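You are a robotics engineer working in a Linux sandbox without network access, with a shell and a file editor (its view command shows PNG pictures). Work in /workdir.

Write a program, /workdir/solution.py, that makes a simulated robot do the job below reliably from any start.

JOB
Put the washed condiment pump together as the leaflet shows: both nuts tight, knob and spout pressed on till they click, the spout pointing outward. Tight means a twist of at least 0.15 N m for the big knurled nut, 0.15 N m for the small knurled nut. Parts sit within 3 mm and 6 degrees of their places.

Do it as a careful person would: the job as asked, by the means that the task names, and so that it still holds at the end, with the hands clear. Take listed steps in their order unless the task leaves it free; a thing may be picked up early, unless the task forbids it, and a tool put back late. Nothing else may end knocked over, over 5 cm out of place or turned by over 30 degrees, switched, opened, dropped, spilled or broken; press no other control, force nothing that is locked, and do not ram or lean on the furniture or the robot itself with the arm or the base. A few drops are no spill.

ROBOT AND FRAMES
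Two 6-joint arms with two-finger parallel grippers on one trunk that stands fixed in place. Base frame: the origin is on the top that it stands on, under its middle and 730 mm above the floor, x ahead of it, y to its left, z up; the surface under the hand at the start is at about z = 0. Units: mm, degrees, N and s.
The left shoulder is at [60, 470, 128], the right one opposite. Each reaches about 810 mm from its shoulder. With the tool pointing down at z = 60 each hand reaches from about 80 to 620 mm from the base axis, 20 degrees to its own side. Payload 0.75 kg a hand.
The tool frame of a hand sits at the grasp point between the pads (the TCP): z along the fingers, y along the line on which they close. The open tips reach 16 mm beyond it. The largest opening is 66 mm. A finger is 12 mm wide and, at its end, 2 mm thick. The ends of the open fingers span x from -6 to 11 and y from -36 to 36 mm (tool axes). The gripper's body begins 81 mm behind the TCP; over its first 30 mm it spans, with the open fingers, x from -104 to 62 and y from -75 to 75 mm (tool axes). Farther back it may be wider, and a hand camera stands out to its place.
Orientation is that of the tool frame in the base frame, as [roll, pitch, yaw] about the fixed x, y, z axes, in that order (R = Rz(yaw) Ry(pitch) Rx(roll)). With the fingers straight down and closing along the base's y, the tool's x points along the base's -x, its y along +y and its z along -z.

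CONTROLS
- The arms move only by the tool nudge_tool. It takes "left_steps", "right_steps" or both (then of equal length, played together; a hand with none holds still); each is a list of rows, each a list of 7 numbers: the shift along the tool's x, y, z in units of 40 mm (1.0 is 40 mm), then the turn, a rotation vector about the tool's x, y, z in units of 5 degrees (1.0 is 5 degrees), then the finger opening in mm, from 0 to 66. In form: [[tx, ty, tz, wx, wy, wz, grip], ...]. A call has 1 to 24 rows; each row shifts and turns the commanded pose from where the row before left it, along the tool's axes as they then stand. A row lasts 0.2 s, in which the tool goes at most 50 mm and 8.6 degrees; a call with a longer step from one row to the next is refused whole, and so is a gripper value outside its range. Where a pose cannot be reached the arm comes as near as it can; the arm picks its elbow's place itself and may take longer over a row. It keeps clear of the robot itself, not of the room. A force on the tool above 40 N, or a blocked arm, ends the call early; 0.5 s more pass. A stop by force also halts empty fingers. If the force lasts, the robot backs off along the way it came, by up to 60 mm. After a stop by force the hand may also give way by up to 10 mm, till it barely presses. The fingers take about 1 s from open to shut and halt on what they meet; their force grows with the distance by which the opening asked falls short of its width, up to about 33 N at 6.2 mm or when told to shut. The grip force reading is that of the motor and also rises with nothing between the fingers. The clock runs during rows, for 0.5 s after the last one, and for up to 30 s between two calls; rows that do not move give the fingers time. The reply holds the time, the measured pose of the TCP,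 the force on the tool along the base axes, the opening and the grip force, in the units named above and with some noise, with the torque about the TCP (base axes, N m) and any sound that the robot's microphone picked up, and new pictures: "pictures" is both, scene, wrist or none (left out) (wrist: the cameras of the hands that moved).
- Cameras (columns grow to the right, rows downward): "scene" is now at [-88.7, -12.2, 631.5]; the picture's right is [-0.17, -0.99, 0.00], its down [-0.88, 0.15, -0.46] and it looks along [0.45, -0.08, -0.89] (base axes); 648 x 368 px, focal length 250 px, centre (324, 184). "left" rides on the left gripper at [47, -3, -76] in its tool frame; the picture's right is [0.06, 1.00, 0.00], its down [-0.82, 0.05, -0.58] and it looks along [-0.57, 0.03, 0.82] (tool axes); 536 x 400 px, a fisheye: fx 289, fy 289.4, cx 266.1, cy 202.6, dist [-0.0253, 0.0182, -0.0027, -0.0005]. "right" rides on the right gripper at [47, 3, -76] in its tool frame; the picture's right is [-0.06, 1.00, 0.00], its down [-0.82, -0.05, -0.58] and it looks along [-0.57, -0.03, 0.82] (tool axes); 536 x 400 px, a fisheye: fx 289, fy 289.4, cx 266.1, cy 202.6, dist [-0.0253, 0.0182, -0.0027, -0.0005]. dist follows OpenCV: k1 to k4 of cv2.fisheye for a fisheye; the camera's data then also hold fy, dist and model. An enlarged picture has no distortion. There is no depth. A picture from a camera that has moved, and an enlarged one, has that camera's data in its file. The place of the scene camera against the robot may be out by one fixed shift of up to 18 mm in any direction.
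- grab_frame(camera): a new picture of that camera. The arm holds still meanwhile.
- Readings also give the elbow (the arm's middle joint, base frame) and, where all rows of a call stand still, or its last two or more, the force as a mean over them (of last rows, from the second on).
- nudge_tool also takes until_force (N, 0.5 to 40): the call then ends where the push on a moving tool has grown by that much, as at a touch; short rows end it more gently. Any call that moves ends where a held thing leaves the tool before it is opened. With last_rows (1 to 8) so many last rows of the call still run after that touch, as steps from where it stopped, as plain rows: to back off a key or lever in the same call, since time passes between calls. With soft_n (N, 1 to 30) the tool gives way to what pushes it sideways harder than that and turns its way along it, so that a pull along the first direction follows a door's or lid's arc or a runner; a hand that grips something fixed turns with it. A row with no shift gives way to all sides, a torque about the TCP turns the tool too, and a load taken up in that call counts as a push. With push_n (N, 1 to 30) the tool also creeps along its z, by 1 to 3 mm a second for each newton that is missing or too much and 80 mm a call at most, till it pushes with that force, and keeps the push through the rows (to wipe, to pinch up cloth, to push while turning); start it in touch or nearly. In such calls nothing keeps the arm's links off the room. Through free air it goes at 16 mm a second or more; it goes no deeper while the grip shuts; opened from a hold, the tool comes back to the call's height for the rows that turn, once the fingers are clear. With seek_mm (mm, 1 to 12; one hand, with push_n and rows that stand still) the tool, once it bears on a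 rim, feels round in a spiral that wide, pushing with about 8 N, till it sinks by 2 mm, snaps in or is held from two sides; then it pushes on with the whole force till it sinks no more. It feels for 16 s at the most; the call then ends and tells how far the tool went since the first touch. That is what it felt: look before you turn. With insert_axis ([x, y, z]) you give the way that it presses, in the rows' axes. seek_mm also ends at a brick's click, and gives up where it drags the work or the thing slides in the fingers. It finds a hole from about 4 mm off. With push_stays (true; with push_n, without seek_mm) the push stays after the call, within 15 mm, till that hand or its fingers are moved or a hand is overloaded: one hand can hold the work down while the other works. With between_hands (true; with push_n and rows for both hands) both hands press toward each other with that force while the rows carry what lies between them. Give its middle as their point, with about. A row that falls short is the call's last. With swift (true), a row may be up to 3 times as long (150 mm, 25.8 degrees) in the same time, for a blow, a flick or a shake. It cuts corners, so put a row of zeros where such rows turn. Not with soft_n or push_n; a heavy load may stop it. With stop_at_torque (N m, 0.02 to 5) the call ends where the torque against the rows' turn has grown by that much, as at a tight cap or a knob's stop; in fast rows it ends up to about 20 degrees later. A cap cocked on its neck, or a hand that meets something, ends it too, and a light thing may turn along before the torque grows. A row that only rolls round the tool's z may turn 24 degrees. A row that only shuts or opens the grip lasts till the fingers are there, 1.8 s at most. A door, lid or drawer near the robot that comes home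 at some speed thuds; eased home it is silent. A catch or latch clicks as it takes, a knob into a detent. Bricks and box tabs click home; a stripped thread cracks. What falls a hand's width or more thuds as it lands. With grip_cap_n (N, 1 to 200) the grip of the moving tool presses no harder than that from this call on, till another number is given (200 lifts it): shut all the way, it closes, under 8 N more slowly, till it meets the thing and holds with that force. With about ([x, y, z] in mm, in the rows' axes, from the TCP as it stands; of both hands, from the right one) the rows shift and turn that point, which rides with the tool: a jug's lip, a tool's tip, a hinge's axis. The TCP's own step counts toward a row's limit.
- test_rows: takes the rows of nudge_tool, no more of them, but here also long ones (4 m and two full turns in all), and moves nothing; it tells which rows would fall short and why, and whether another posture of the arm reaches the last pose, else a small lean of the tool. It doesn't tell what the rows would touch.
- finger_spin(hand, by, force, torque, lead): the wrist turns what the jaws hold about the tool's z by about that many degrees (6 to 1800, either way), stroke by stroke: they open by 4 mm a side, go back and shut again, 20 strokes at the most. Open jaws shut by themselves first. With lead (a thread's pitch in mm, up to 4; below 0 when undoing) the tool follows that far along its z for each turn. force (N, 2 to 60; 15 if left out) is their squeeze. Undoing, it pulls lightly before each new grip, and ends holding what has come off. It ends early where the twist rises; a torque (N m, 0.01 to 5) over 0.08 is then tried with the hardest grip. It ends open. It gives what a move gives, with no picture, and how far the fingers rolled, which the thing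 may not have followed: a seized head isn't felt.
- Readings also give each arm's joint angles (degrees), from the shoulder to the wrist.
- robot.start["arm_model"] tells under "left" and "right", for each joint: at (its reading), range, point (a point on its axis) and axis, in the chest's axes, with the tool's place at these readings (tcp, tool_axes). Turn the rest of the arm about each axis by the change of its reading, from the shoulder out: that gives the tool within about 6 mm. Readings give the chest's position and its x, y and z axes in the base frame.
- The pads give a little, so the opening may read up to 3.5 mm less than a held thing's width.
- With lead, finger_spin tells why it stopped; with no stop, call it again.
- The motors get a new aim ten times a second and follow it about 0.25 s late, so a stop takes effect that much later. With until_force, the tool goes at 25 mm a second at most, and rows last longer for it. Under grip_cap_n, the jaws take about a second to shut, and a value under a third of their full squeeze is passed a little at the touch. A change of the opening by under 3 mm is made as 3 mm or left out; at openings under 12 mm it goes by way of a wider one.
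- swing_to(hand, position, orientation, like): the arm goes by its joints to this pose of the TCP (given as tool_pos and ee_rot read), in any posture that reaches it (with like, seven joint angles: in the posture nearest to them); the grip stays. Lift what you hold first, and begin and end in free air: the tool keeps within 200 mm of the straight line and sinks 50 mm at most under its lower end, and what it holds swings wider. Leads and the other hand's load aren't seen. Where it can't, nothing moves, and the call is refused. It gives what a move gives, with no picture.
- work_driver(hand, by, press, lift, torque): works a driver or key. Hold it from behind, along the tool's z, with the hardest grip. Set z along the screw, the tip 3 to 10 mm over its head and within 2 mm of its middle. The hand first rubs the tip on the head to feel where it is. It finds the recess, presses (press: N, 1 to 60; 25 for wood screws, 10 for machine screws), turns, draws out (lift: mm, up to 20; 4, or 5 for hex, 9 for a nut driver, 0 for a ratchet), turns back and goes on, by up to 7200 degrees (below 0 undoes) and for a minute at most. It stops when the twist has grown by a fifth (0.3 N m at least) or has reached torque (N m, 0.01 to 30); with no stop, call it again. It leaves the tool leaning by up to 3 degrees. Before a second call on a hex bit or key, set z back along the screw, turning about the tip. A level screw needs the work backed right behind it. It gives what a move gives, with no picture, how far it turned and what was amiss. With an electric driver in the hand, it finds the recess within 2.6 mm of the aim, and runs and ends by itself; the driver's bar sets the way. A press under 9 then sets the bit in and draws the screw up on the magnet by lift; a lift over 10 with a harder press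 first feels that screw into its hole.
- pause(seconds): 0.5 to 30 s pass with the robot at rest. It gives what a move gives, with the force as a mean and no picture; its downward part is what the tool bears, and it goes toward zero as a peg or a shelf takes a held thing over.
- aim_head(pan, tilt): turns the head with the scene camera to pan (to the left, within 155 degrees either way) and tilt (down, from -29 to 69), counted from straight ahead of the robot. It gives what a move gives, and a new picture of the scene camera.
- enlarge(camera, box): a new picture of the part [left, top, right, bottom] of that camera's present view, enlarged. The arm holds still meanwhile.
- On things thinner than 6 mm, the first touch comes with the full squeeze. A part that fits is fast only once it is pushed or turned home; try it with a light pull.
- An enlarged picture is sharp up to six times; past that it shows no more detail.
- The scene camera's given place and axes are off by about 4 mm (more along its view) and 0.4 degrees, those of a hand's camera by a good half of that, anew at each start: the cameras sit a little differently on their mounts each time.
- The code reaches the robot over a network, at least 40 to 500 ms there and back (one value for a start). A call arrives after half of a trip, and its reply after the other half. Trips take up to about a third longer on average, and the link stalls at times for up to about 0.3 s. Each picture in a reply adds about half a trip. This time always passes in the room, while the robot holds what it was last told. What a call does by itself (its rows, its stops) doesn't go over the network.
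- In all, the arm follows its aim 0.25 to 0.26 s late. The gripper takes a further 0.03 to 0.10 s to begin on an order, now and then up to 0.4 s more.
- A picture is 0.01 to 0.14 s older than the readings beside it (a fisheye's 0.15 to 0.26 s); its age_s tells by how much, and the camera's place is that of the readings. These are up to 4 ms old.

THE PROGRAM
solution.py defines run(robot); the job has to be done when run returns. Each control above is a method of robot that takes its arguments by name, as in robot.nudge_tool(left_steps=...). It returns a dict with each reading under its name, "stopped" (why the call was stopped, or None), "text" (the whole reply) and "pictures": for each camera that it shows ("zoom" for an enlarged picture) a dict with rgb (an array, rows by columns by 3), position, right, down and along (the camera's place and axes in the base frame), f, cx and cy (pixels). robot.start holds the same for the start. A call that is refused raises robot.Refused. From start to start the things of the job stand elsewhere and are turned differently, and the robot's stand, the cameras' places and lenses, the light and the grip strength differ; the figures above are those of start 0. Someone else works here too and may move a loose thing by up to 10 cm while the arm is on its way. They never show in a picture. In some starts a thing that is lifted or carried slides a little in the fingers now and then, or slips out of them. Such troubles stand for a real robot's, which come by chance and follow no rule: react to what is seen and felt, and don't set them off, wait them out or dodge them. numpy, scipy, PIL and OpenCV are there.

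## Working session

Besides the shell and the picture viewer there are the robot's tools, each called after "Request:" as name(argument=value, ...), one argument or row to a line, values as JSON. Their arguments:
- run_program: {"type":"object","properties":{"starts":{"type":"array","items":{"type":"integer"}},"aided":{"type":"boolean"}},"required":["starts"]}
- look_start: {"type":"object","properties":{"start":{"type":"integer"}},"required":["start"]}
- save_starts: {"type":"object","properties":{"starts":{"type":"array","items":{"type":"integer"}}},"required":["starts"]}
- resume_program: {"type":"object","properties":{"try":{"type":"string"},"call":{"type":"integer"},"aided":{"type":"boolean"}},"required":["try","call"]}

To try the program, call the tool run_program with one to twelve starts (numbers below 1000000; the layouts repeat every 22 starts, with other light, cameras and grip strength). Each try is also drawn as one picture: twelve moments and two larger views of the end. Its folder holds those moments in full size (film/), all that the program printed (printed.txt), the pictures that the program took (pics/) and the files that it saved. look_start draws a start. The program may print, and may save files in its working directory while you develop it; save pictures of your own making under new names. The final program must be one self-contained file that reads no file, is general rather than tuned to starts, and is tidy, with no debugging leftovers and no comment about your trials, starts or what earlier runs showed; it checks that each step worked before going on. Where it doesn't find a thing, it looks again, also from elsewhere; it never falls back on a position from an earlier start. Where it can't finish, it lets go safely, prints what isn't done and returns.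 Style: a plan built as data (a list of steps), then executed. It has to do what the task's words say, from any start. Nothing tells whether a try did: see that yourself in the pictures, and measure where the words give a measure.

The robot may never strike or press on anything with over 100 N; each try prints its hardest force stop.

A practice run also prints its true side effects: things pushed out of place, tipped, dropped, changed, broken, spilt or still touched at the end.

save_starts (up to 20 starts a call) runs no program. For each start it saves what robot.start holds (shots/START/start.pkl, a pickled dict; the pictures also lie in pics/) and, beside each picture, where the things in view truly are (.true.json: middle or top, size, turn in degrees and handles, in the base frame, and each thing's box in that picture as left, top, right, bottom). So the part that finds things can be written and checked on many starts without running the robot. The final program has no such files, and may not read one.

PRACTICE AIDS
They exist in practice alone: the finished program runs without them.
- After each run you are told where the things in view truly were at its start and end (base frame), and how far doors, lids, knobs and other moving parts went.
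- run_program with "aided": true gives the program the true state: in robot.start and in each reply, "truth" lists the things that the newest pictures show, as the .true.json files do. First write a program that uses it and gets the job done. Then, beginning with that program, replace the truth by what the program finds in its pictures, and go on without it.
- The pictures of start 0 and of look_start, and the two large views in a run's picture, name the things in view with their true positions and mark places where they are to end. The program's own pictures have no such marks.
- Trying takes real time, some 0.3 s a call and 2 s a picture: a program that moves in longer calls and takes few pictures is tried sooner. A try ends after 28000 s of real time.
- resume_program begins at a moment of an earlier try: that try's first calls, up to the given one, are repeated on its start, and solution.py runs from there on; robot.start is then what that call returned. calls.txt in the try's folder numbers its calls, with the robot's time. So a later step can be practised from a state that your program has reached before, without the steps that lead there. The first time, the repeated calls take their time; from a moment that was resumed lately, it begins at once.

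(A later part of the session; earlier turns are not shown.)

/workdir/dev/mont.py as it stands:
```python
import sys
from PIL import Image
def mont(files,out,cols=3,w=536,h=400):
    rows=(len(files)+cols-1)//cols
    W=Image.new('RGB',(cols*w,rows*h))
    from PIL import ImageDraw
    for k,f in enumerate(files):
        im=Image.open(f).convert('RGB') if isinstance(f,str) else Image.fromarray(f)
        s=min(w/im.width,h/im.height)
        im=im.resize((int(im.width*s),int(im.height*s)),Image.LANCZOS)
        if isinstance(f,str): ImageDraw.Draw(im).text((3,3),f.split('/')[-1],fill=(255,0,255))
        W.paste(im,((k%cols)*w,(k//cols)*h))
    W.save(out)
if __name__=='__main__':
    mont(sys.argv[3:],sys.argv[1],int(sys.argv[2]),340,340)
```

View /workdir/pics/b.png

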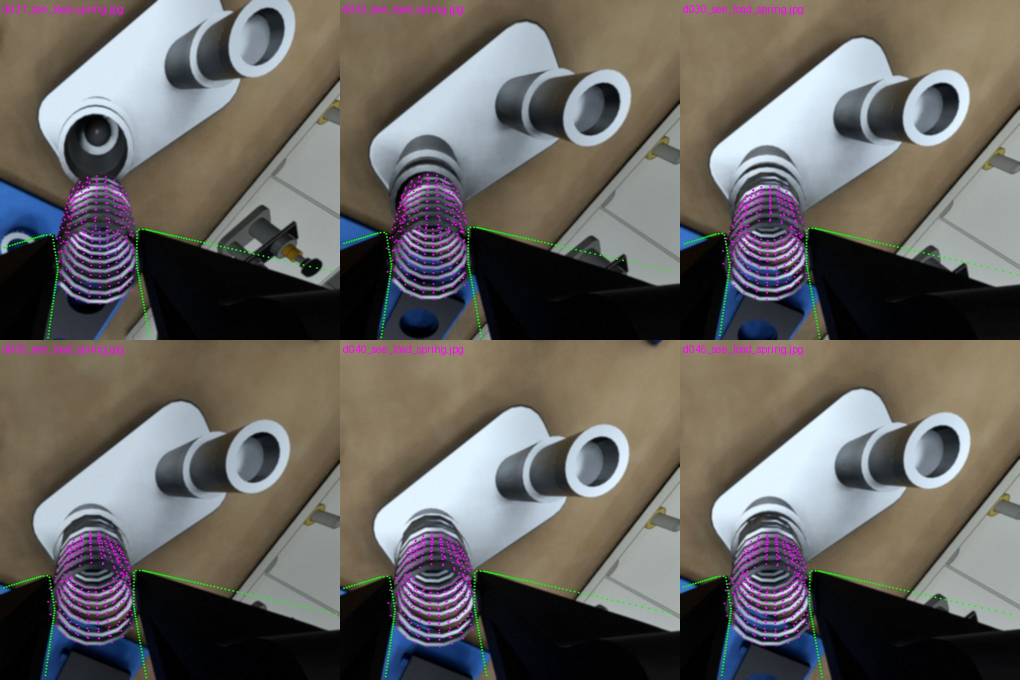

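View /workdir/pics/a.png

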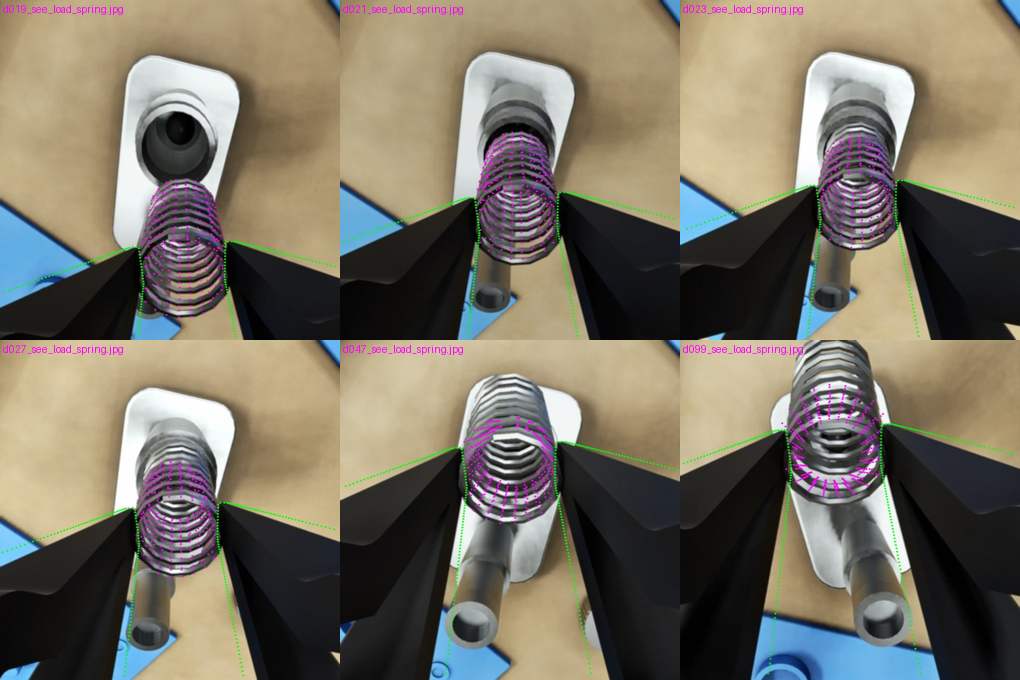

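```bash
cd /workdir; cat dev/dbg.py dev/off.py; cat src/30_vision.py
```

```text
import pickle, time, sys, os
from PIL import Image
np.set_printoptions(precision=2,suppress=True,linewidth=200)
LOG=open('log.txt','a'); T0=time.time(); NCALL=[0]; NPIC=[0]
def log(*a): print('[%d %.0fs]'%(NCALL[0],time.time()-T0),*a,file=LOG,flush=True)
_call=Link.__call__
def _logged(self,control,**k):
    r=_call(self,control,**k); NCALL[0]+=1
    if r.get('stopped'): log('STOPPED',control,r['stopped'])
    for line in r['text'].split('\n'):
        if not line.startswith(('left','right','chest','head pan','time_s')) and 'times; it has' not in line and line.strip(): log('TEXT',control,line)
    return r
Link.__call__=_logged
def snap(view,groups,tag,hiders=(),keep=True):
    im=np.clip(view.image,0,255).astype(np.uint8).copy()
    for things,color in zip(groups,[(255,0,255),(0,255,0),(255,255,0)]):
        if not things: continue
        for p in view.outline(things,[h for h in hiders if h not in things],6.0)[1]:
            cv2.circle(im,(int(p[0]*16),int(p[1]*16)),14,color,-1,cv2.LINE_AA,4)
    NPIC[0]+=1; name='d%03d_%s.jpg'%(NPIC[0],tag.replace(' ','_')); Image.fromarray(im).save(name,quality=88)
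    if not keep: return name
    d=dict(view.__dict__,fields={},emphasis=None); d['image']=np.clip(view.image*256,0,65535).astype(np.uint16)
    pickle.dump((d,[[(t.name,t.T) for t in g] for g in groups],[(t.name,t.T,getattr(t,'opening',None)) for t in hiders]),open(name[:4]+'.pkl','wb')); return name

_jaws=jaws
def jaws(o):
    t=_jaws(o); t.opening=o; return t
from lib import *
import types
NCALL=[0]
_t=open('/workdir/dev/trace.py').read()
exec(_t[_t.index('def restore'):_t.index('def resume')],globals())
def offline(path):
    return restore(types.SimpleNamespace(start={}),path)
def lv(folder,k):
    d,groups,hid=pickle.load(open(f'/workdir/runs/{folder}/d{k:03d}.pkl','rb'))
    V=View.__new__(View); V.__dict__=d; V.image=d['image'].astype(np.float32)/256; V.emphasis=np.ones(V.image.shape[:2],np.float32)
    mk=lambda n,T,o=None: (jaws(o) if n=='fingers' else KINDS[n].thing).at(T)
    return V,[[mk(*t) for t in g if t[0] in KINDS] for g in groups],[mk(*t) for t in hid if t[0] in KINDS or t[0]=='fingers']
def out(*ims): Image.fromarray(np.hstack(ims)).save('/workdir/pics/a.png')
# ---------------------------------------------------------------------------
# Pictures, and fitting shapes to their edges.
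# ---------------------------------------------------------------------------

Fit = namedtuple("Fit", "move share count information")


def doubled(normals):
    return np.c_[normals[:, 0] ** 2 - normals[:, 1] ** 2, 2 * normals.prod(1)].astype(np.float32)


def steepness(image):
    """The two parts of a picture's squared slope, with its direction doubled."""
    gx, gy = (cv2.Sobel(image, cv2.CV_32F, *d, scale=1 / 8) for d in ((1, 0), (0, 1)))
    dot = functools.partial(np.einsum, "ijk,ijk->ij")
    return dot(gx, gx) - dot(gy, gy), 2 * dot(gx, gy)


def lattice(reach, stride):
    """A square grid of shifts in a picture."""
    k = np.arange(-int(reach / stride + 1), int(reach / stride + 1) + 1) * stride
    return np.dstack(np.meshgrid(k, k))


class View:
    """A picture with its lens and its camera's pose. emphasis tells how much an edge counts at each pixel."""

    def __init__(self, picture, T=None):
        self.image = cv2.GaussianBlur(picture["rgb"].astype(np.float32), (0, 0), 0.8)
        self.size = vec(*self.image.shape[1::-1])
        self.focal = vec(picture["f"], picture.get("fy", picture["f"]))
        self.centre = vec(picture["cx"], picture["cy"]) - 0.5
        self.dist = picture.get("dist")
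        axes = np.c_[picture["right"], picture["down"], picture["along"]]
        self.told = frame(picture["position"], Rotation.from_matrix(axes).as_matrix())
        self.T = self.told if T is None else T
        self.emphasis = np.ones(self.image.shape[:2], np.float32)
        self.fields = {}

    @property
    def eye(self):
        return self.T[:3, 3]

    def project(self, points):
        p = (np.atleast_2d(points) - self.eye) @ self.T[:3, :3]
        if self.dist is None:
            return p[:, :2] / np.maximum(p[:, 2:], 1e-3) * self.focal + self.centre
        r = np.maximum(norm(p[:, :2], axis=1), 1e-9)
        theta = np.arctan2(r, p[:, 2])
        bent = theta * np.polyval([*self.dist[::-1], 1], np.minimum(theta, 1.3) ** 2)
        return p[:, :2] * (bent / r)[:, None] * self.focal + self.centre

    def rays(self, pixels):
        p = (np.atleast_2d(pixels) - self.centre) / self.focal
        if self.dist is not None:
            bent = theta = np.maximum(norm(p, axis=1), 1e-9)
            for _ in range(4):
                theta = bent / np.polyval([*self.dist[::-1], 1], theta ** 2)
            p = p * (np.tan(theta) / bent)[:, None]
        return unit(np.c_[p, np.ones(len(p))]) @ self.T[:3, :3].T

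    def on_level(self, pixels, z):
        d = self.rays(pixels)
        return self.eye + d * ((z - self.eye[2]) / np.minimum(d[:, 2], -1e-3))[:, None]

    def scale(self, point):
        """Pixels per mm at a point."""
        return self.focal[0] / norm(point - self.eye)

    def inside(self, pixels, margin=3):
        return ((pixels >= margin) & (pixels <= self.size - 1 - margin)).all(1)

    def sample(self, pixels, image=None):
        grid = np.asarray(pixels if pixels.ndim > 2 else pixels[None], np.float32)
        values = cv2.remap(self.image if image is None else image, grid, None, cv2.INTER_LINEAR,
                           borderMode=cv2.BORDER_REPLICATE)
        return values if pixels.ndim > 2 else values[0]

    def outline(self, things, hiders=(), spacing=4.0):
        """Visible edge points of the things: in space, in the picture, and their normals there."""
        pieces = []
        for thing in things:
            points, tangents = thing.edges(self.eye, spacing / self.scale(thing.T[:3, 3]))
            seen = self.inside(self.project(points))
            for other in things:
                if other is not thing:
                    seen &= ~other.hides(points, self.eye)
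            for other in hiders:
                seen &= ~other.hides(points, self.eye, 1.0)
            pieces.append((points[seen], tangents[seen]))
        points, tangents = joined(pieces)
        pixels = self.project(points)
        along = self.project(points + 0.1 * tangents) - pixels
        return points, pixels, unit(along)[:, ::-1] * (1, -1)

    def seek_edges(self, pixels, normals, reach):
        """For each point the way along its normal to the likeliest edge, and that edge's weight."""
        k = np.arange(-reach - 1.5, reach + 1.6, 0.5)
        line = pixels[:, None] + k[None, :, None] * normals[:, None]
        aside = (normals[:, ::-1] * (1.5, -1.5))[:, None]
        strips = [self.sample(line + s * aside) for s in (-1, 0, 1)]
        profile = sum(strips) / 3
        slope = norm(profile[:, 4:] - profile[:, :-4], axis=2) / 2
        sideways = norm(strips[2] - strips[0], axis=2)[:, 3:-3] / 3
        before, here, after = slope[:, :-2], slope[:, 1:-1], slope[:, 2:]
        strength = here / (here + 8.0) * ((here > before) & (here >= after) & (here > 2 * sideways) & (here > 2))
        strength, k = strength * self.sample(line[:, 3:-3], self.emphasis), k[3:-3]
        best = np.argmax(strength * np.exp(-0.5 * (k / reach) ** 2), axis=1)
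        pick = np.arange(len(pixels)), best
        curve = np.minimum(before[pick] - 2 * here[pick] + after[pick], -1e-6)
        return k[best] + 0.25 * (before[pick] - after[pick]) / curve, strength[pick]

    def field(self, blur):
        """Edge direction (doubled angle) times strength, spread by a blur."""
        if not self.fields:
            a, b = steepness(self.image)
            power = np.hypot(a, b) + 1e-6
            slope, half = np.sqrt(power), np.arctan2(b, a) / 2
            here = np.dstack(np.meshgrid(*(np.arange(length, dtype=np.float32) for length in self.size)))
            step = np.dstack([np.cos(half), np.sin(half)])
            crest = (slope >= self.sample(here + step, slope)) & (slope > self.sample(here - step, slope))
            weight = crest * power / (power + 36.0) * (slope > 2.5) * self.emphasis
            self.fields[0] = np.dstack([a, b]) * (weight / power)[..., None]
        if blur not in self.fields:
            wide = cv2.GaussianBlur(self.fields[0], (0, 0), blur) * (2.5 * blur)
            self.fields[blur] = wide / np.maximum(norm(wide, axis=2, keepdims=True), 1)
        return self.fields[blur]

    def slide(self, pixels, normals, reach, blur=1.5):
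        """How well an outline lies on edges for each shift within reach: (scores, shifts)."""
        spots, shifts = np.round(pixels).astype(int), lattice(reach, max(1, int(blur)))
        low, high = spots.min(0) + shifts.min(), spots.max(0) + shifts.max() + 1
        patch = np.zeros((*(high - low)[::-1], 2), np.float32)
        a, b = np.maximum(low, 0), np.minimum(high, self.size.astype(int))
        patch[a[1] - low[1]:b[1] - low[1], a[0] - low[0]:b[0] - low[0]] = self.field(blur)[a[1]:b[1], a[0]:b[0]]
        pitch = (1, patch.shape[1])
        found = patch.view(np.complex64).take(((spots - low) @ pitch)[:, None] + (shifts @ pitch).ravel())
        scores = (doubled(normals).view(np.complex64).conj().T @ found).real / len(spots)
        return scores.reshape(shifts.shape[:2]), shifts

    def agreement(self, things, hiders=(), blur=1.5):
        """How well the things' outline lies on edges, from about 0 to 1."""
        _, pixels, normals = self.outline(things, hiders)
        if len(pixels) < 8:
            return 0.0
        return float((self.sample(pixels, self.field(blur)) * doubled(normals)).sum(1).mean())

    def best_shift(self, things, reach, hiders=(), blur=1.5):
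        """The shift in the picture that lays the things' outline best on edges, and its score."""
        _, pixels, normals = self.outline(things, hiders, 5.0)
        if len(pixels) < 8:
            return np.zeros(2), 0.0
        scores, shifts = self.slide(pixels, normals, reach, blur)
        best = np.unravel_index(np.argmax(scores), scores.shape)
        return shifts[best].astype(float), float(scores[best])


def fit(things, view, pivot, doubt, start=None, hiders=(), reaches=(6, 4, 3, 2, 1.5, 1.5)):
    """The common motion of the things that lays their edges on those in the view.

    doubt is the covariance, before looking, of the shift and of the turn round the pivot. The things
    may also look a little too large or small, so their size tells only roughly how far off they are."""
    prior = block_diag(inverse(doubt), 1 / 0.15 ** 2)
    x = np.zeros(6) if start is None else np.array(start, float)
    result = Fit(motion(x, pivot), 0.0, 0, np.zeros((6, 6)))
    for reach in reaches:
        move = motion(x, pivot)
        points, pixels, normals = view.outline([thing.moved(move) for thing in things], hiders)
        if len(points) < 4:
            return result
        slopes = np.stack([((view.project(points + 0.01 * e) - pixels) * normals).sum(1) * 100 for e in (X, Y, Z)], 1)
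        outward = points - points.mean(0)
        J = np.c_[slopes, np.radians(np.cross(points - pivot - x[:3], slopes)),
                  (slopes * outward).sum(1) / np.sqrt((outward ** 2).sum(1).mean())]
        blur = np.maximum(0.25 * norm(slopes, axis=1), 1)
        gap, strength = view.seek_edges(pixels, normals, max(reach, 1.5 * np.median(blur)))
        step = np.zeros(7)
        trust = min(1.0, 60 / len(gap)) / (0.35 * blur) ** 2
        tolerance = np.maximum(0.25 * reach + 0.1, 0.5 * blur)
        for _ in range(6):
            weight = trust * strength / (1 + ((gap - J @ step) / tolerance) ** 2) ** 1.5
            total = J.T @ (J * weight[:, None]) + prior
            step = np.linalg.solve(total, J.T @ (weight * gap) - prior[:, :6] @ x)
        x = np.r_[x[:3] + step[:3], rotvec_of(turn(step[3:6]) @ turn(x[3:]))]
        share = np.mean((strength > 0) & (np.abs(gap - J @ step) < blur))
        information = (total - prior - np.outer(total[6], total[6]) / total[6, 6])[:6, :6]
        result = Fit(motion(x, pivot), float(share), len(gap), information)
    return result


def sight(things, view, pivot, doubt, hiders=(), rolls=(0,)):
    """Like fit, but it first searches the picture as widely as the doubt asks for."""
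    points, pixels, normals = view.outline(things, hiders)
    if len(points) < 8:
        return Fit(np.eye(4), 0.0, 0, np.zeros((6, 6)))

    def drift(points, motions):
        """How points move in the picture with each of some small motions."""
        moved = [view.project(apply(motion(0.01 * x, pivot), points)) for x in motions]
        return 100 * (np.stack(moved, 1) - view.project(points)[:, None])

    spot = points[np.argmin(norm(pixels - pixels.mean(0), axis=1))]
    J = drift(spot, np.eye(6))[0].T
    scatter = J @ doubt @ J.T + 0.01 * np.eye(2)
    likeliest = np.linalg.solve(scatter, J @ doubt)
    reach = min(3 * np.sqrt(np.linalg.eigvalsh(scatter)[-1]), 120)
    blur = 3 if reach > 25 else 1.5
    shifts = lattice(reach, int(blur)).reshape(-1, 2)
    odds = 0.002 * (shifts * np.linalg.solve(scatter, shifts.T).T).sum(1)
    trials = []
    for roll in rolls:
        spun = about(view.eye, turn(unit(spot - view.eye) * roll))
        if len(rolls) > 1:
            points, pixels, normals = view.outline([thing.moved(spun) for thing in things], hiders)
        some = slice(None, None, len(points) // 300 + 1)
        found = view.sample(pixels[some, None] + shifts @ drift(points[some], likeliest), view.field(blur))
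        scores = np.einsum("isk,ik->s", found, doubled(normals[some])) / len(found) - odds
        trials.append((scores.max(), motion(shifts[scores.argmax()] @ likeliest, pivot) @ spun))
    move = max(trials, key=lambda trial: trial[0])[1]
    start = np.r_[apply(move, pivot) - pivot, rotvec_of(move[:3, :3])]
    reaches = [r for r in (12, 9, 6, 4) if r < reach / 3] + [3, 2, 1.5, 1.5]
    return fit(things, view, pivot, doubt, start, hiders, reaches)
```

```bash
cd /workdir; grep -n "class Coil" -A42 src/20_shapes.py; grep -n "class Thing" -A62 src/20_shapes.py; for d in runs/0{57,72,73,74}_start*; do echo -n "$(basename $d) "; awk '/STEP 2 /,/STEP 3 /' $d/log.txt | grep -E "PLAN|OFFSET" | sed -E 's/.*PLAN spring ([a-z]+) ([a-z]+) cost ([0-9.]+) open [0-9]+ tilt ([-0-9.]+).*/\1 t\4/; s/.*OFFSET \[ *([^]]*)\].*/\1/' | awk '{ if ($1=="direct"||$1=="relay") printf "%s %s |", $1,$2; else if ($3<3) printf " (%.1f %.1f %.1f)", $1,$2,$3 } END {print ""}' | cut -c1-150; done
```

```text
202:class Coil:
203-    """A round wire wound through the given heights, so many of them to a turn."""
204-
205-    def __init__(self, radius, wire, heights, per_turn):
206-        self.wire, self.heights = wire, heights
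207-        self.turns = np.arange(len(heights)) / per_turn
208-        self.path = np.c_[radius * np.cos(2 * np.pi * self.turns), radius * np.sin(2 * np.pi * self.turns), heights]
209-        self.along = unit(np.gradient(self.path, axis=0))
210-        self.envelope = drum(radius + wire, heights[0] - wire, heights[-1] + wire)
211-
212-    def edges(self, eye, step):
213-        stride = max(1, int(step / 1.5))
214-        path, along = (np.tile(values[::stride], (2, 1)) for values in (self.path, self.along))
215-        way = eye - path
216-        points = path + self.wire * unit(np.cross(along, way)) * np.repeat((1, -1), len(path) // 2)[:, None]
217-        ahead = -2 * (path * way)[:, :2].sum(1) / np.maximum((way[:, :2] ** 2).sum(1), 1e-9)
218-        crossing = points + ahead[:, None] * way
219-        turns = (np.arctan2(crossing[:, 1], crossing[:, 0]) / (2 * np.pi) % 1)[:, None] + np.arange(self.turns[-1])
220-        gap = np.abs(np.interp(turns, self.turns, self.heights) - crossing[:, 2:]).min(1)
221-        seen = (ahead < 0) | (gap * norm(unit(way)[:, :2], axis=1) > self.wire)
222-        return points[seen], along[seen]
223-
224-    def hides(self, points, eye, grow=0.0):
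225-        return self.envelope.hides(points, eye, grow)
226-
227-    def beads(self):
228-        return self.envelope.beads()
229-
230-
231-def oblong(length, width, corner=0.0):
232-    outline = []
233-    for quarter, (sx, sy) in enumerate(((1, 1), (-1, 1), (-1, -1), (1, -1))):
234-        centre = vec(sx * (length / 2 - corner), sy * (width / 2 - corner))
235-        for a in np.linspace(0, 90, 6) if corner else (0,):
236-            outline.append(centre + corner * heading(90 * quarter + a)[:2])
237-    return outline
238-
239-
240-class Thing:
241-    """Shapes at a pose in the base frame. doubt is the pose's covariance round its middle."""
242-
243-    def __init__(self, name, shapes, T=None):
244-        self.name, self.shapes = name, shapes
240:class Thing:
241-    """Shapes at a pose in the base frame. doubt is the pose's covariance round its middle."""
242-
243-    def __init__(self, name, shapes, T=None):
244-        self.name, self.shapes = name, shapes
245-        self.T = np.eye(4) if T is None else T
246-        self.doubt = np.zeros((6, 6))
247-        self.cloud = np.concatenate([shape.beads() for shape in shapes])
248-        self.centre = (self.cloud.min(0) + self.cloud.max(0)) / 2
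249-        self.radius = norm(self.cloud - self.centre, axis=1).max()
250-
251-    @property
252-    def middle(self):
253-        return apply(self.T, self.centre)
254-
255-    @property
256-    def axis(self):
257-        return self.T[:3, 2]
258-
259-    def at(self, T):
260-        other = copy.copy(self)
261-        other.T = T
262-        return other
263-
264-    def named(self, name):
265-        other = copy.copy(self)
266-        other.name = name
267-        return other
268-
269-    def moved(self, move):
270-        return self.at(move @ self.T)
271-
272-    def beads(self):
273-        return apply(self.T, self.cloud)
274-
275-    def edges(self, eye, step):
276-        eye = apply(inverse(self.T), eye)
277-        pieces = [shape.edges(eye, step) for shape in self.shapes]
278-        points, tangents = joined(pieces)
279-        if len(pieces) > 1:
280-            owner = np.repeat(np.arange(len(pieces)), [len(piece[0]) for piece in pieces])
281-            hidden = np.any([shape.hides(points, eye) & (owner != i) for i, shape in enumerate(self.shapes)], axis=0)
282-            points, tangents = points[~hidden], tangents[~hidden]
283-        return apply(self.T, points), tangents @ self.T[:3, :3].T
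284-
285-    def hides(self, points, eye, grow=0.0):
286-        hidden = norm(np.cross(self.middle - eye, unit(points - eye)), axis=1) < self.radius + grow + 2
287-        if hidden.any():
288-            back = inverse(self.T)
289-            points, eye = apply(back, points[hidden]), apply(back, eye if eye.ndim == 1 else eye[hidden])
290-            hidden[hidden] = np.any([shape.hides(points, eye, grow) for shape in self.shapes], axis=0)
291-        return hidden
292-
293-    def contains(self, points):
294-        back = inverse(self.T)
295-        points = apply(back, points)
296-        return np.any([shape.hides(points, points + 0.01, -1.0) for shape in self.shapes], axis=0)
057_start22 direct t40.0 | (-0.5 -0.2 -6.1)
057_start23 direct t10.0 | (0.8 0.2 -7.0)
057_start26 direct t-0.0 | (-0.5 -0.4 -6.4)
057_start27 direct t10.0 | (-0.9 -0.4 -5.7)
057_start30 direct t20.0 | (-0.1 -0.9 -3.0)
057_start33 direct t10.0 | (-0.5 -0.8 -5.3)
057_start34 direct t60.0 | (0.1 -0.4 -5.6)
057_start35 direct t60.0 | (0.3 -0.0 -0.3) (-0.2 -0.2 -4.7)
057_start36 direct t60.0 | (0.5 -0.4 -5.5)
057_start37 direct t-0.0 | (-0.4 -1.0 -5.6)
057_start38 relay t30.0 |direct t10.0 | (0.2 -0.1 -4.4)
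057_start40 relay t60.0 |direct t10.0 | (-0.2 0.8 -5.3)
072_start2201 direct t-0.0 | (-0.2 -0.4 -5.1)
072_start2202 direct t-0.0 | (-0.4 -0.7 -5.4)
072_start2203 direct t-0.0 | (-1.1 -0.5 -5.8)
072_start2206 
072_start2207 direct t10.0 | (0.1 -0.2 -6.2)
072_start2209 
072_start2210 direct t-0.0 | (-0.3 0.3 -4.9)
072_start2213 direct t60.0 | (-0.3 -0.5 -0.3) (-0.3 0.1 -5.7)
072_start2214 direct t60.0 |direct t60.0 |direct t60.0 | (-0.2 -0.2 -5.5)
072_start2217 direct t30.0 | (-1.1 0.4 -5.9)
072_start2218 relay t60.0 |direct t10.0 | (-0.9 -0.6 -6.0)
072_start2219 direct t40.0 | (0.1 0.2 -6.6)
073_start2200 direct t40.0 | (0.3 0.4 -5.2)
073_start2204 direct t-0.0 | (0.1 -0.1 -5.1)
073_start2205 direct t10.0 | (-0.4 -0.2 -3.8)
073_start2208 direct t20.0 | (0.1 0.3 -5.5)
073_start2211 direct t10.0 | (-1.0 -0.2 -6.2)
073_start2212 direct t60.0 | (-0.5 -0.4 -5.5)
073_start2215 direct t-0.0 | (-0.0 -0.2 -5.2)
073_start2223 direct t10.0 | (0.0 -1.3 -6.8)
073_start2228 relay t10.0 |direct t20.0 | (-0.6 -0.9 -6.1)
073_start2231 direct t20.0 | (-0.6 -0.9 -6.1)
074_start2216 relay t30.0 |direct t10.0 | (-0.9 -0.4 -3.3)
074_start2220 direct t-0.0 | (0.3 -0.1 -5.8)
074_start2221 direct t20.0 | (-1.3 1.0 -0.3) (0.9 1.1 -4.8)
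074_start2224 direct t-0.0 | (0.6 0.6 -3.8)
074_start2225 direct t-0.0 | (1.0 1.1 0.3) (1.8 -2.6 0.5) (0.5 -1.2 0.5) (0.0 0.5 0.2) (1.9 -2.7 -0.2) (0.5 -0.3 0.5) (-0.9 0.9 0.1) (0.2 -0.4 0.1) (-0.0 0.5 1.3) (
074_start2226 direct t-0.0 | (-0.9 0.4 -5.9)
074_start2229 direct t10.0 | (-0.1 0.1 -5.8)
074_start2232 direct t-0.0 | (-1.6 2.2 -3.2) (-1.3 1.5 -0.9) (-2.5 2.9 0.5) (1.1 -0.0 1.8) (-0.3 1.7 -0.7) (0.1 0.8 -0.7) (-0.7 2.1 0.4) (0.1 1.4 0.4) (-0.1 1.4 0.1
074_start2235 direct t60.0 | (0.5 -0.1 -0.2) (-0.4 -0.1 -4.7)
074_start2245 direct t-0.0 | (0.3 -1.1 -6.4)
```

```bash
cd /workdir/dev; export OMP_NUM_THREADS=1 OPENBLAS_NUM_THREADS=1; cat lib.py; ls ../runs/074_start2225/*.pkl | xargs -n1 basename | tr '\n' ' '; echo; ls ../runs/074_start2232/d0*.pkl | xargs -n1 basename | tr '\n' ' '; ls ../runs/074_start2225/pics | head; awk '/STEP 2 /,/STEP 3 /' ../runs/074_start2225/log.txt | grep -E "see_load|see_touch" | awk '{print $3,$5,$NF}' | tr '\n' ';'
```

```text
import glob, pickle, json, sys, os, time
for _f in sorted(glob.glob('/workdir/src/[0-9]*.py')):
    exec(compile(open(_f).read(), _f, 'exec'), globals())
from PIL import Image
sys.path.insert(0,'/workdir/dev')
from mont import mont
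np.set_printoptions(precision=2,suppress=True,linewidth=170)
def draw(view, things, hiders=(), up=1, crop=None, color=(255,0,255), spacing=4.0, base=None):
    im=np.clip(view.image,0,255).astype(np.uint8) if base is None else base
    _,px,_=view.outline(things,hiders,spacing)
    o=np.zeros(2)
    if crop is not None and len(px):
        lo=np.maximum(px.min(0)-crop,0).astype(int); hi=(px.max(0)+crop).astype(int)
        im=im[lo[1]:hi[1],lo[0]:hi[0]]; o=lo
    im=cv2.resize(im,None,fx=up,fy=up,interpolation=cv2.INTER_CUBIC)
    for p in px:
        q=((p-o+0.5)*up-0.5)*16
        cv2.circle(im,(int(q[0]),int(q[1])),14,color,-1,cv2.LINE_AA,4)
    return im
def survey_rec(s):
    d=glob.glob(f'/workdir/runs/00[78]_start{s}')[0]
    L=pickle.load(open(d+'/rec.pkl','rb'))
    truth={}
    for n,k,r in L:
        for o in r.get('truth',[]) or []: truth[(o['name'],tuple(o['centre']))]=o
    scene=[r for n,k,r in L if n=='aim_head'][0]['pictures']['scene']
    zooms=[r['pictures']['zoom'] for n,k,r in L if n=='enlarge']
    return scene,zooms,list(truth.values())
def mosaic_of(scene,zooms):
    tiles=[]
    for z in zooms[:9]:
        k=z['f']/scene['f']; u=int(round(scene['cx']-z['cx']/k)); v=int(round(scene['cy']-z['cy']/k))
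        ref=scene['rgb'][v:v+92,u:u+162].astype(np.float32); small=cv2.resize(z['rgb'],(162,92),interpolation=cv2.INTER_AREA).astype(np.float32)
        ok=(ref.max(2)<240)&(ref.min(2)>30)
        g=np.median(ref[ok]/np.maximum(small[ok],1),axis=0)
        tiles.append(np.clip(z['rgb']*g,0,255).astype(np.uint8))
    M=np.vstack([np.hstack(tiles[3*i:3*i+3]) for i in range(3)])
    return dict(zooms[0],rgb=M)

def load_view(run,k):
    d,groups,hid=pickle.load(open(glob.glob(f'/workdir/runs/{run:03d}_*/d{k:03d}.pkl')[0],'rb'))
    V=View.__new__(View); V.__dict__=d; V.image=d['image'].astype(np.float32)/256; V.emphasis=np.ones(V.image.shape[:2],np.float32)
    mk=lambda n,T,o=None: (jaws(o) if n=='fingers' else KINDS[n].thing).at(T)
    return V,[[mk(*t) for t in g if t[0] in KINDS] for g in groups],[mk(*t) for t in hid if t[0] in KINDS or t[0]=='fingers']
d005.pkl d010.pkl d012.pkl d013.pkl d015.pkl d018.pkl d019.pkl d026.pkl d028.pkl d033.pkl d038.pkl d041.pkl d043.pkl d061.pkl d063.pkl d068.pkl d070.pkl d072.pkl d073.pkl d075.pkl d077.pkl d078.pkl d080.pkl d082.pkl d083.pkl d085.pkl d087.pkl d088.pkl d090.pkl d092.pkl d093.pkl d095.pkl d097.pkl d098.pkl d099.pkl d110.pkl d112.pkl d114.pkl d115.pkl d116.pkl d117.pkl d118.pkl d119.pkl d120.pkl d121.pkl d122.pkl d123.pkl d124.pkl d125.pkl d126.pkl d127.pkl d128.pkl d129.pkl d130.pkl d131.pkl d132.pkl d133.pkl d134.pkl d135.pkl d136.pkl d137.pkl d138.pkl state_0.pkl state_1.pkl state_2.pkl state_3.pkl state_r136.pkl state_r208.pkl state_r270.pkl state_r271.pkl 
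d013.pkl d037.pkl d038.pkl d040.pkl d042.pkl d043.pkl d047.pkl d048.pkl d050.pkl d052.pkl d053.pkl d055.pkl d057.pkl d058.pkl d060.pkl d062.pkl d063.pkl d065.pkl d067.pkl d069.pkl d070.pkl d072.pkl d074.pkl d075.pkl d077.pkl d079.pkl d080.pkl d082.pkl d084.pkl d085.pkl d087.pkl d089.pkl d090.pkl d092.pkl d094.pkl d095.pkl d097.pkl d099.pkl 000_left.json
000_left.png
000_right.json
000_right.png
000_scene.json
000_scene.png
005_scene.json
005_scene.png
006_zoom.json
006_zoom.png
see_load 0.52 d019_see_load_spring.jpg;see_load 0.62 d021_see_load_spring.jpg;see_load 0.62 d023_see_load_spring.jpg;see_load 0.62 d025_see_load_spring.jpg;see_touching 0.59 d026_see_touching_spring.jpg;see_load 0.58 d028_see_load_spring.jpg;see_load 0.62 d030_see_load_spring.jpg;see_touching 0.62 d031_see_touching_spring.jpg;see_load 0.58 d033_see_load_spring.jpg;see_load 0.61 d035_see_load_spring.jpg;see_touching 0.61 d036_see_touching_spring.jpg;see_load 0.59 d038_see_load_spring.jpg;see_load 0.61 d040_see_load_spring.jpg;see_touching 0.60 d041_see_touching_spring.jpg;see_load 0.58 d043_see_load_spring.jpg;see_load 0.61 d045_see_load_spring.jpg;see_touching 0.61 d046_see_touching_spring.jpg;see_load 0.61 d048_see_load_spring.jpg;see_load 0.61 d050_see_load_spring.jpg;see_touching 0.62 d051_see_touching_spring.jpg;see_load 0.61 d053_see_load_spring.jpg;see_load 0.63 d055_see_load_spring.jpg;see_touching 0.63 d056_see_touching_spring.jpg;see_load 0.61 d058_see_load_spring.jpg;see_load 0.63 d060_see_load_spring.jpg;see_touching 0.59 d061_see_touching_spring.jpg;see_load 0.59 d063_see_load_spring.jpg;see_load 0.61 d065_see_load_spring.jpg;see_touching 0.61 d066_see_touching_spring.jpg;see_load 0.51 d068_see_load_spring.jpg;see_load 0.49 d070_see_load_spring.jpg;see_load 0.51 d072_see_load_spring.jpg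;see_touching 0.50 d073_see_touching_spring.jpg;see_load 0.48 d075_see_load_spring.jpg;see_load 0.43 d077_see_load_spring.jpg;see_touching 0.44 d078_see_touching_spring.jpg;see_load 0.46 d080_see_load_spring.jpg;see_load 0.46 d082_see_load_spring.jpg;see_touching 0.49 d083_see_touching_spring.jpg;see_load 0.44 d085_see_load_spring.jpg;see_load 0.48 d087_see_load_spring.jpg;see_touching 0.45 d088_see_touching_spring.jpg;see_load 0.48 d090_see_load_spring.jpg;see_load 0.46 d092_see_load_spring.jpg;see_touching 0.45 d093_see_touching_spring.jpg;see_load 0.44 d095_see_load_spring.jpg;see_load 0.48 d097_see_load_spring.jpg;
```

```bash
cd /workdir; cat src/50_arm.py
```

```text
# ---------------------------------------------------------------------------
# An arm: where its tool truly is, and how to get it where it should be.
# ---------------------------------------------------------------------------

FRICTION = vec(0.14, 0.72, 0.45, 0.17, 0.22, 0.1)
JERK = vec(0.6, 0.15, 0.55, 0.2, 0.25, 0.1)
STIFFNESS = vec(4500, 4500, 4500, 2000, 2000, 2000)  # N mm a degree
TIP = 16.5
PAD, EDGE = vec(2, 0, 0), vec(8.5, 0, 0)
WIDEST = 66.0
HAND = [block((-18, 18), (-75, 75), (-100, -76)), block((-110, -60), (-28, 28), (-135, -98)),
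        block((38, 62), (-14, 14), (-94, -68)), block((-62, 45), (-22, 22), (-130, -84)),
        block((-35, 35), (-32, 32), (-210, -130))]

KNUCKLES = np.array([(0, 0, 0, 35), (0, 0, -88, 30), (0, 55, -88, 35), (0, -55, -88, 35), (-85, 0, -115, 28),
                     (50, 0, -80, 10), (0, 0, -160, 48)], float)


def finger(side, opening):
    sections = ((TIP, (-4, 8.5), (0, 2.5)), (-35, (-20, 22), (2, 24)), (-52, (-25, 27), (4, 27)),
                (-78, (-20, 20), (7, 27)))
    return Hull([(x, side * (opening / 2 + u), z) for z, xs, us in sections for x in xs for u in us])


@functools.lru_cache(maxsize=None)
def jaws(opening):
    return Thing("fingers", [finger(1, opening), finger(-1, opening)])


def row(step, grip):
    """A row for this step of the tool, rounded as the robot rounds it, and the step that it then is."""
    shift, twist = np.round(step[:3, 3], 1), np.round(rotvec_of(step[:3, :3]), 2)
    return [*(shift / 40).tolist(), *(twist / 5).tolist(), grip], frame(shift, turn(twist))


class Link:
    """The robot's controls, its latest readings, and how many snaps it has heard."""

    def __init__(self, robot):
        self.robot, self.now, self.snaps = robot, robot.start, 0

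    def __call__(self, control, **arguments):
        try:
            reply = getattr(self.robot, control)(**arguments)
        except self.robot.Refused as refusal:
            raise Setback(f"the robot refused a move ({refusal})") from refusal
        self.now = {**self.now, **reply}
        self.snaps += "snap" in reply["text"]
        return reply


class Arm:
    """errors holds the offsets of the joints, of the arm's base and of the camera's mount, as the
    camera has shown them so far. lag is how far the joints' aims lie from where they come to rest.
    adrift: a move was cut short, so that the aim is known only roughly till the next swing."""

    def __init__(self, link, side):
        self.link, self.side = link, side
        start = link.robot.start
        self.chain = Chain(start["arm_model"][side], start["chest position"])
        self.aim, self.adrift = self.read_pose, True
        self.lag = vec(0, -0.5, -0.5, 0, 0.1, 0)
        self.grip = min(WIDEST, self.width)
        self.lens = View(start["pictures"][side])
        self.mount = inverse(self.read_pose) @ self.lens.told
        self.errors = np.zeros(18)
        self.doubt = spread(1.5, 1.5, 1.5, 3, 3, 3, 5, 5, 5, 0.3, 0.3, 0.3, 2.5, 2.5, 2.5, 0.3, 0.3, 0.3)
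        self.held = None

    def reading(self, name):
        return np.array(self.link.now[f"{self.side}_{name}"], float)

    @property
    def width(self):
        return float(self.reading("width"))

    @property
    def read_pose(self):
        return frame(self.reading("tool_pos"), Rotation.from_euler("xyz", self.reading("ee_rot"), True).as_matrix())

    @property
    def q(self):
        """The joint angles, made finer by the tool's reading."""
        q = self.reading("joint angles")[JOINTS] * self.chain.signs
        weight = vec(1, 1, 1, 1.4, 1.4, 1.4) * 0.7
        J = self.chain.jacobian(q) * weight[:, None]
        return q + np.linalg.solve(J.T @ J + np.eye(6), J.T @ (difference(self.read_pose, self.chain.pose(q)) * weight))

    def pose_at(self, q, errors=None):
        errors = self.errors if errors is None else errors
        return motion(errors[6:12], self.chain.shoulder) @ self.chain.pose(q + errors[:6])

    def camera_at(self, q, errors=None):
        errors = self.errors if errors is None else errors
        return self.pose_at(q, errors) @ self.mount @ motion(errors[12:], 0 * Z)

    @property
    def tool(self):
        return self.pose_at(self.q)

    @property
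    def fingers(self):
        return jaws(round(self.width)).at(self.tool)

    @property
    def load(self):
        """The held thing, in the base frame."""
        return self.held.moved(self.tool)

    def own_room(self, T):
        """About how far the hand is, in these poses, from where the robot holds it off its own body."""
        balls = KNUCKLES[:, :3] @ np.swapaxes(T[..., :3, :3], -1, -2) + T[..., None, :3, 3]
        rooms = []
        for foot, way, radius in ((self.chain.shoulder * (1, 1, 0), 53 * Z, 109), (0 * Z, 44 * Z, 53),
                                  (22 * X, vec(-189, 0, 560), 27)):
            along = np.clip((balls - foot) @ way / (way @ way), 0, 1)
            rooms.append((norm(balls - foot - along[..., None] * way, axis=-1) - KNUCKLES[:, 3] - radius).min(-1))
        return np.min(rooms, axis=0)

    def postures(self, T):
        """The joint angles that bring the tool to poses; NaN where the arm is not at ease."""
        q = self.chain.postures(inverse(motion(self.errors[6:12], self.chain.shoulder)) @ T) - self.errors[:6]
        q[..., 5] = wrap(q[..., 5])
        easy = (self.chain.room(q) > 3) & (q[..., 2] > 30) & (np.abs(q[..., 3]) < 135) & (q[..., 4] > 12)
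        return np.where((easy & (self.own_room(T) > -12))[..., None], q, np.nan)

    def line(self, q, T, mm=10.0):
        """Joint angles along the straight way from posture q to a pose, or None."""
        begin = self.pose_at(q)
        way = difference(T, begin)
        count = int(max(norm(way[:3]) / mm, norm(way[3:]) / 5)) + 1
        path = self.postures(np.array([between(begin, T, (k + 1) / count) for k in range(count)]))
        return list(path) if (np.abs(np.diff([q, *path], axis=0)) < 25).all() else None

    def sweep(self, a, b, mm=30.0):
        """Joint angles along the way from one posture to another."""
        poses = [self.chain.pose(q) for q in np.linspace(a, b, 9)]
        steps = np.array([difference(*pair) for pair in zip(poses, poses[1:])])
        count = int(8 * max(norm(steps[:, :3], axis=1).max() / mm, norm(steps[:, 3:], axis=1).max() / 6)) + 1
        return list(np.linspace(a, b, count + 1)[1:])

    def send(self, rows, **options):
        """Plays rows. Tells whether they ended at a stop that the options ask for."""
        for first in range(0, len(rows), 24):
            width = self.width
            reply = self.link("nudge_tool", **{f"{self.side}_steps": rows[first:first + 24]}, **options)
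            if reply["stopped"]:
                self.aim, self.adrift = self.chain.pose(self.q + self.lag), True
                if not options:
                    raise Setback(f"the {self.side} arm was {reply['stopped']}")
                return True
            if self.held is not None and self.width < width - 5:
                raise Setback(f"the {self.held.name} has slipped")
        return False

    def play(self, aims):
        """Sends the tool's aim through the poses."""
        rows = []
        for aim in aims:
            way = difference(aim, self.aim)
            for left in range(int(max(norm(way[:3]) / 48, norm(way[3:]) / 8.3)) + 1, 0, -1):
                numbers, step = row(inverse(self.aim) @ between(self.aim, aim, 1 / left), self.grip)
                self.aim = self.aim @ step
                rows.append(numbers)
        self.send(rows)

    def may_follow(self, path):
        """Whether the robot would let the hand go along a path. Near its body, the robot is asked."""
        stages = np.unique(np.linspace(0, len(path) - 1, 24).round().astype(int))
        poses = [self.aim] + [self.chain.pose(path[k] + self.lag) for k in stages]
        if self.own_room(np.array(poses)).min() > 45:
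            return True
        rows = [row(inverse(a) @ b, self.grip)[0] for a, b in zip(poses, poses[1:])]
        return "fall short" not in self.link("test_rows", **{f"{self.side}_steps": rows})["text"]

    def follow(self, path, learn=0.4):
        """Drives the joints along a path, each aimed ahead by its friction, then takes the strain off."""
        if not self.may_follow(path):
            raise Setback("the hand would come too near the robot's body")
        begin = self.q
        ahead = FRICTION * np.clip(np.diff([begin, *path], axis=0) / 0.03, -1, 1)
        aims = [begin + ahead[0], *(path + ahead), path[-1] + ahead[-1], path[-1]]
        self.play([self.chain.pose(q + self.lag) for q in aims])
        if norm(difference(self.tool, self.pose_at(path[-1]))[:3]) > 14:
            self.rest()
            raise Setback(f"the {self.side} arm is held up")
        if not self.adrift:
            moved = np.ptp([begin, *path], axis=0) > 0.02
            self.lag = self.lag + learn * np.where(moved, 1, 0.5) * np.clip(path[-1] - self.q, -1, 1)

    def swing(self, T, **posture):
        angles = Rotation.from_matrix(T[:3, :3]).as_euler("xyz", True)
        self.link("swing_to", hand=self.side, position=T[:3, 3].tolist(), orientation=angles.tolist(), **posture)
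        self.aim, self.adrift = T, False

    def anchor(self):
        """Makes the aim known again by a swing on the spot, where the robot allows one."""
        if self.adrift:
            with contextlib.suppress(Setback):
                self.swing(self.chain.pose(self.q + self.lag), like=self.reading("joint angles").tolist())

    def rest(self):
        self.play([self.chain.pose(self.q + self.lag)])

    def bear_down(self, q, newtons):
        """Aims the joints so that, at rest on something in posture q, the hand pushes straight down."""
        torques = -newtons * np.degrees(self.chain.jacobian(q)[2])
        self.play([self.chain.pose(q + self.lag + torques / STIFFNESS)] * 2)

    def glide(self, T, mm=10.0, learn=0.4):
        path = self.line(self.q, T, mm)
        if path is None:
            raise Setback("the arm does not reach there")
        self.follow(path, learn)

    def back_off(self, mm):
        """Draws the hand back along its fingers, by so much or as far as it easily goes."""
        for share in (1, 0.7, 0.4):
            path = self.line(self.q, self.tool @ frame(-share * mm * Z))
            if path is not None and self.may_follow(path):
                return self.follow(path)
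        self.glide(shifted(self.tool, 0.5 * mm * Z))

    def trace(self, poses, rows):
        """Goes through poses that lie close together, in so many rows from each to the next."""
        stages = [self.q, *self.postures(np.array(poses))]
        if np.isnan(stages).any():
            raise Setback("the arm does not reach there")
        path = [q for a, b in zip(stages, stages[1:]) for q in np.linspace(a, b, rows + 1)[1:]]
        self.follow(path, learn=0)

    def inch(self, T, point, swivel):
        """A small move by as few joints as will do, since each sticks and slips. What counts is a
        point in the tool's frame; swivel is the mm that a degree's turn about the vertical is worth."""
        q, tool = self.q, self.tool
        weight = vec(1, 1, 0.6, 0.3, 0.3, swivel)
        wanted = np.r_[apply(T, point) - apply(tool, point), difference(T, tool)[3:]] * weight
        J = self.chain.jacobian(q + self.errors[:6])
        J[:3] += np.radians(np.cross(J[3:].T, tool[:3, :3] @ point)).T
        J *= weight[:, None]
        options = []
        for used in itertools.product((0, 1), repeat=6):
            step = np.linalg.solve((J * used).T @ (J * used) + 0.005 * np.eye(6), (J * used).T @ wanted)
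            options.append((norm(wanted - J @ step) ** 2 + norm(JERK * used) ** 2, step))
        step = min(options, key=lambda option: option[0])[1]
        self.follow(list(np.linspace(q, q + step, int(norm(wanted[:3]) / 1.5) + 2)[1:]))

    def settle(self, T, point=PAD, mm=0.6, swivel=0.1, tries=4):
        for _ in range(tries):
            miss = np.r_[apply(T, point) - apply(self.tool, point), difference(T, self.tool)[5]]
            if norm(miss * (1, 1, 0.3, swivel)) < mm:
                break
            self.inch(T, point, swivel)

        self.grip = float(np.clip(opening, 0, WIDEST))
        self.play([self.aim])

    def roll(self, degrees, step=23.0, **options):
        """Turns the hand about its own axis alone. Tells whether it was stopped."""
        count = int(abs(degrees) / step) + 1
        twist = round(degrees / count, 2)
        self.aim = self.aim @ frame(R=turn(Z * twist * count))
        return self.send([[0, 0, 0, 0, 0, twist / 5, self.grip]] * count, **options)

    def view(self, around=None):
        """A picture from the hand's camera: whole, or enlarged round some points."""
        camera = self.camera_at(self.q)
        if around is None:
            return View(self.link("grab_frame", camera=self.side)["pictures"][self.side], camera)
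        self.lens.T, size = camera, self.lens.size
        pixels = np.clip(self.lens.project(around), 0, size)
        half = np.clip(np.ptp(pixels, axis=0).max() / 2 + 15, 80, 150)
        middle = np.clip((pixels.min(0) + pixels.max(0)) / 2, half, size - half)
        box = [int(edge) for edge in (*(middle - half), *(middle + half))]
        return View(self.link("enlarge", camera=self.side, box=box)["pictures"]["zoom"], camera)

    def calibrate(self, view, things, hiders, rolls=(0,)):
        """Corrects the arm's errors, and the view's pose, by things whose places are known. Tells
        whether they show well enough for that."""
        q = self.q
        camera = self.camera_at(q)
        H = np.transpose([difference(self.camera_at(q, self.errors + 0.01 * e), camera) * 100 for e in np.eye(18)])
        lever = np.eye(6)
        lever[:3, 3:] = np.radians(np.cross(np.eye(3), view.eye - view.on_level(view.centre, 0)[0])).T
        doubt = H @ self.doubt @ H.T + spread(0.3, 0.3, 0.3, 0.08, 0.08, 0.08) \
            + lever @ spread(0.5, 0.5, 0.4, 0.15, 0.15, 0.2) @ lever.T
        found = sight(things, view, view.eye, doubt, hiders, rolls)
        if found.share < 0.55 or found.count < 60:
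            return False
        shown = difference(inverse(found.move) @ camera, camera)
        gain = self.doubt @ H.T
        self.errors = self.errors + gain @ np.linalg.solve(doubt, shown)
        learnt = found.information @ np.linalg.solve(np.eye(6) + doubt @ found.information, gain.T)
        self.doubt = self.doubt - gain @ learnt
        view.T = self.camera_at(q) @ inverse(camera) @ view.T
        return True
```

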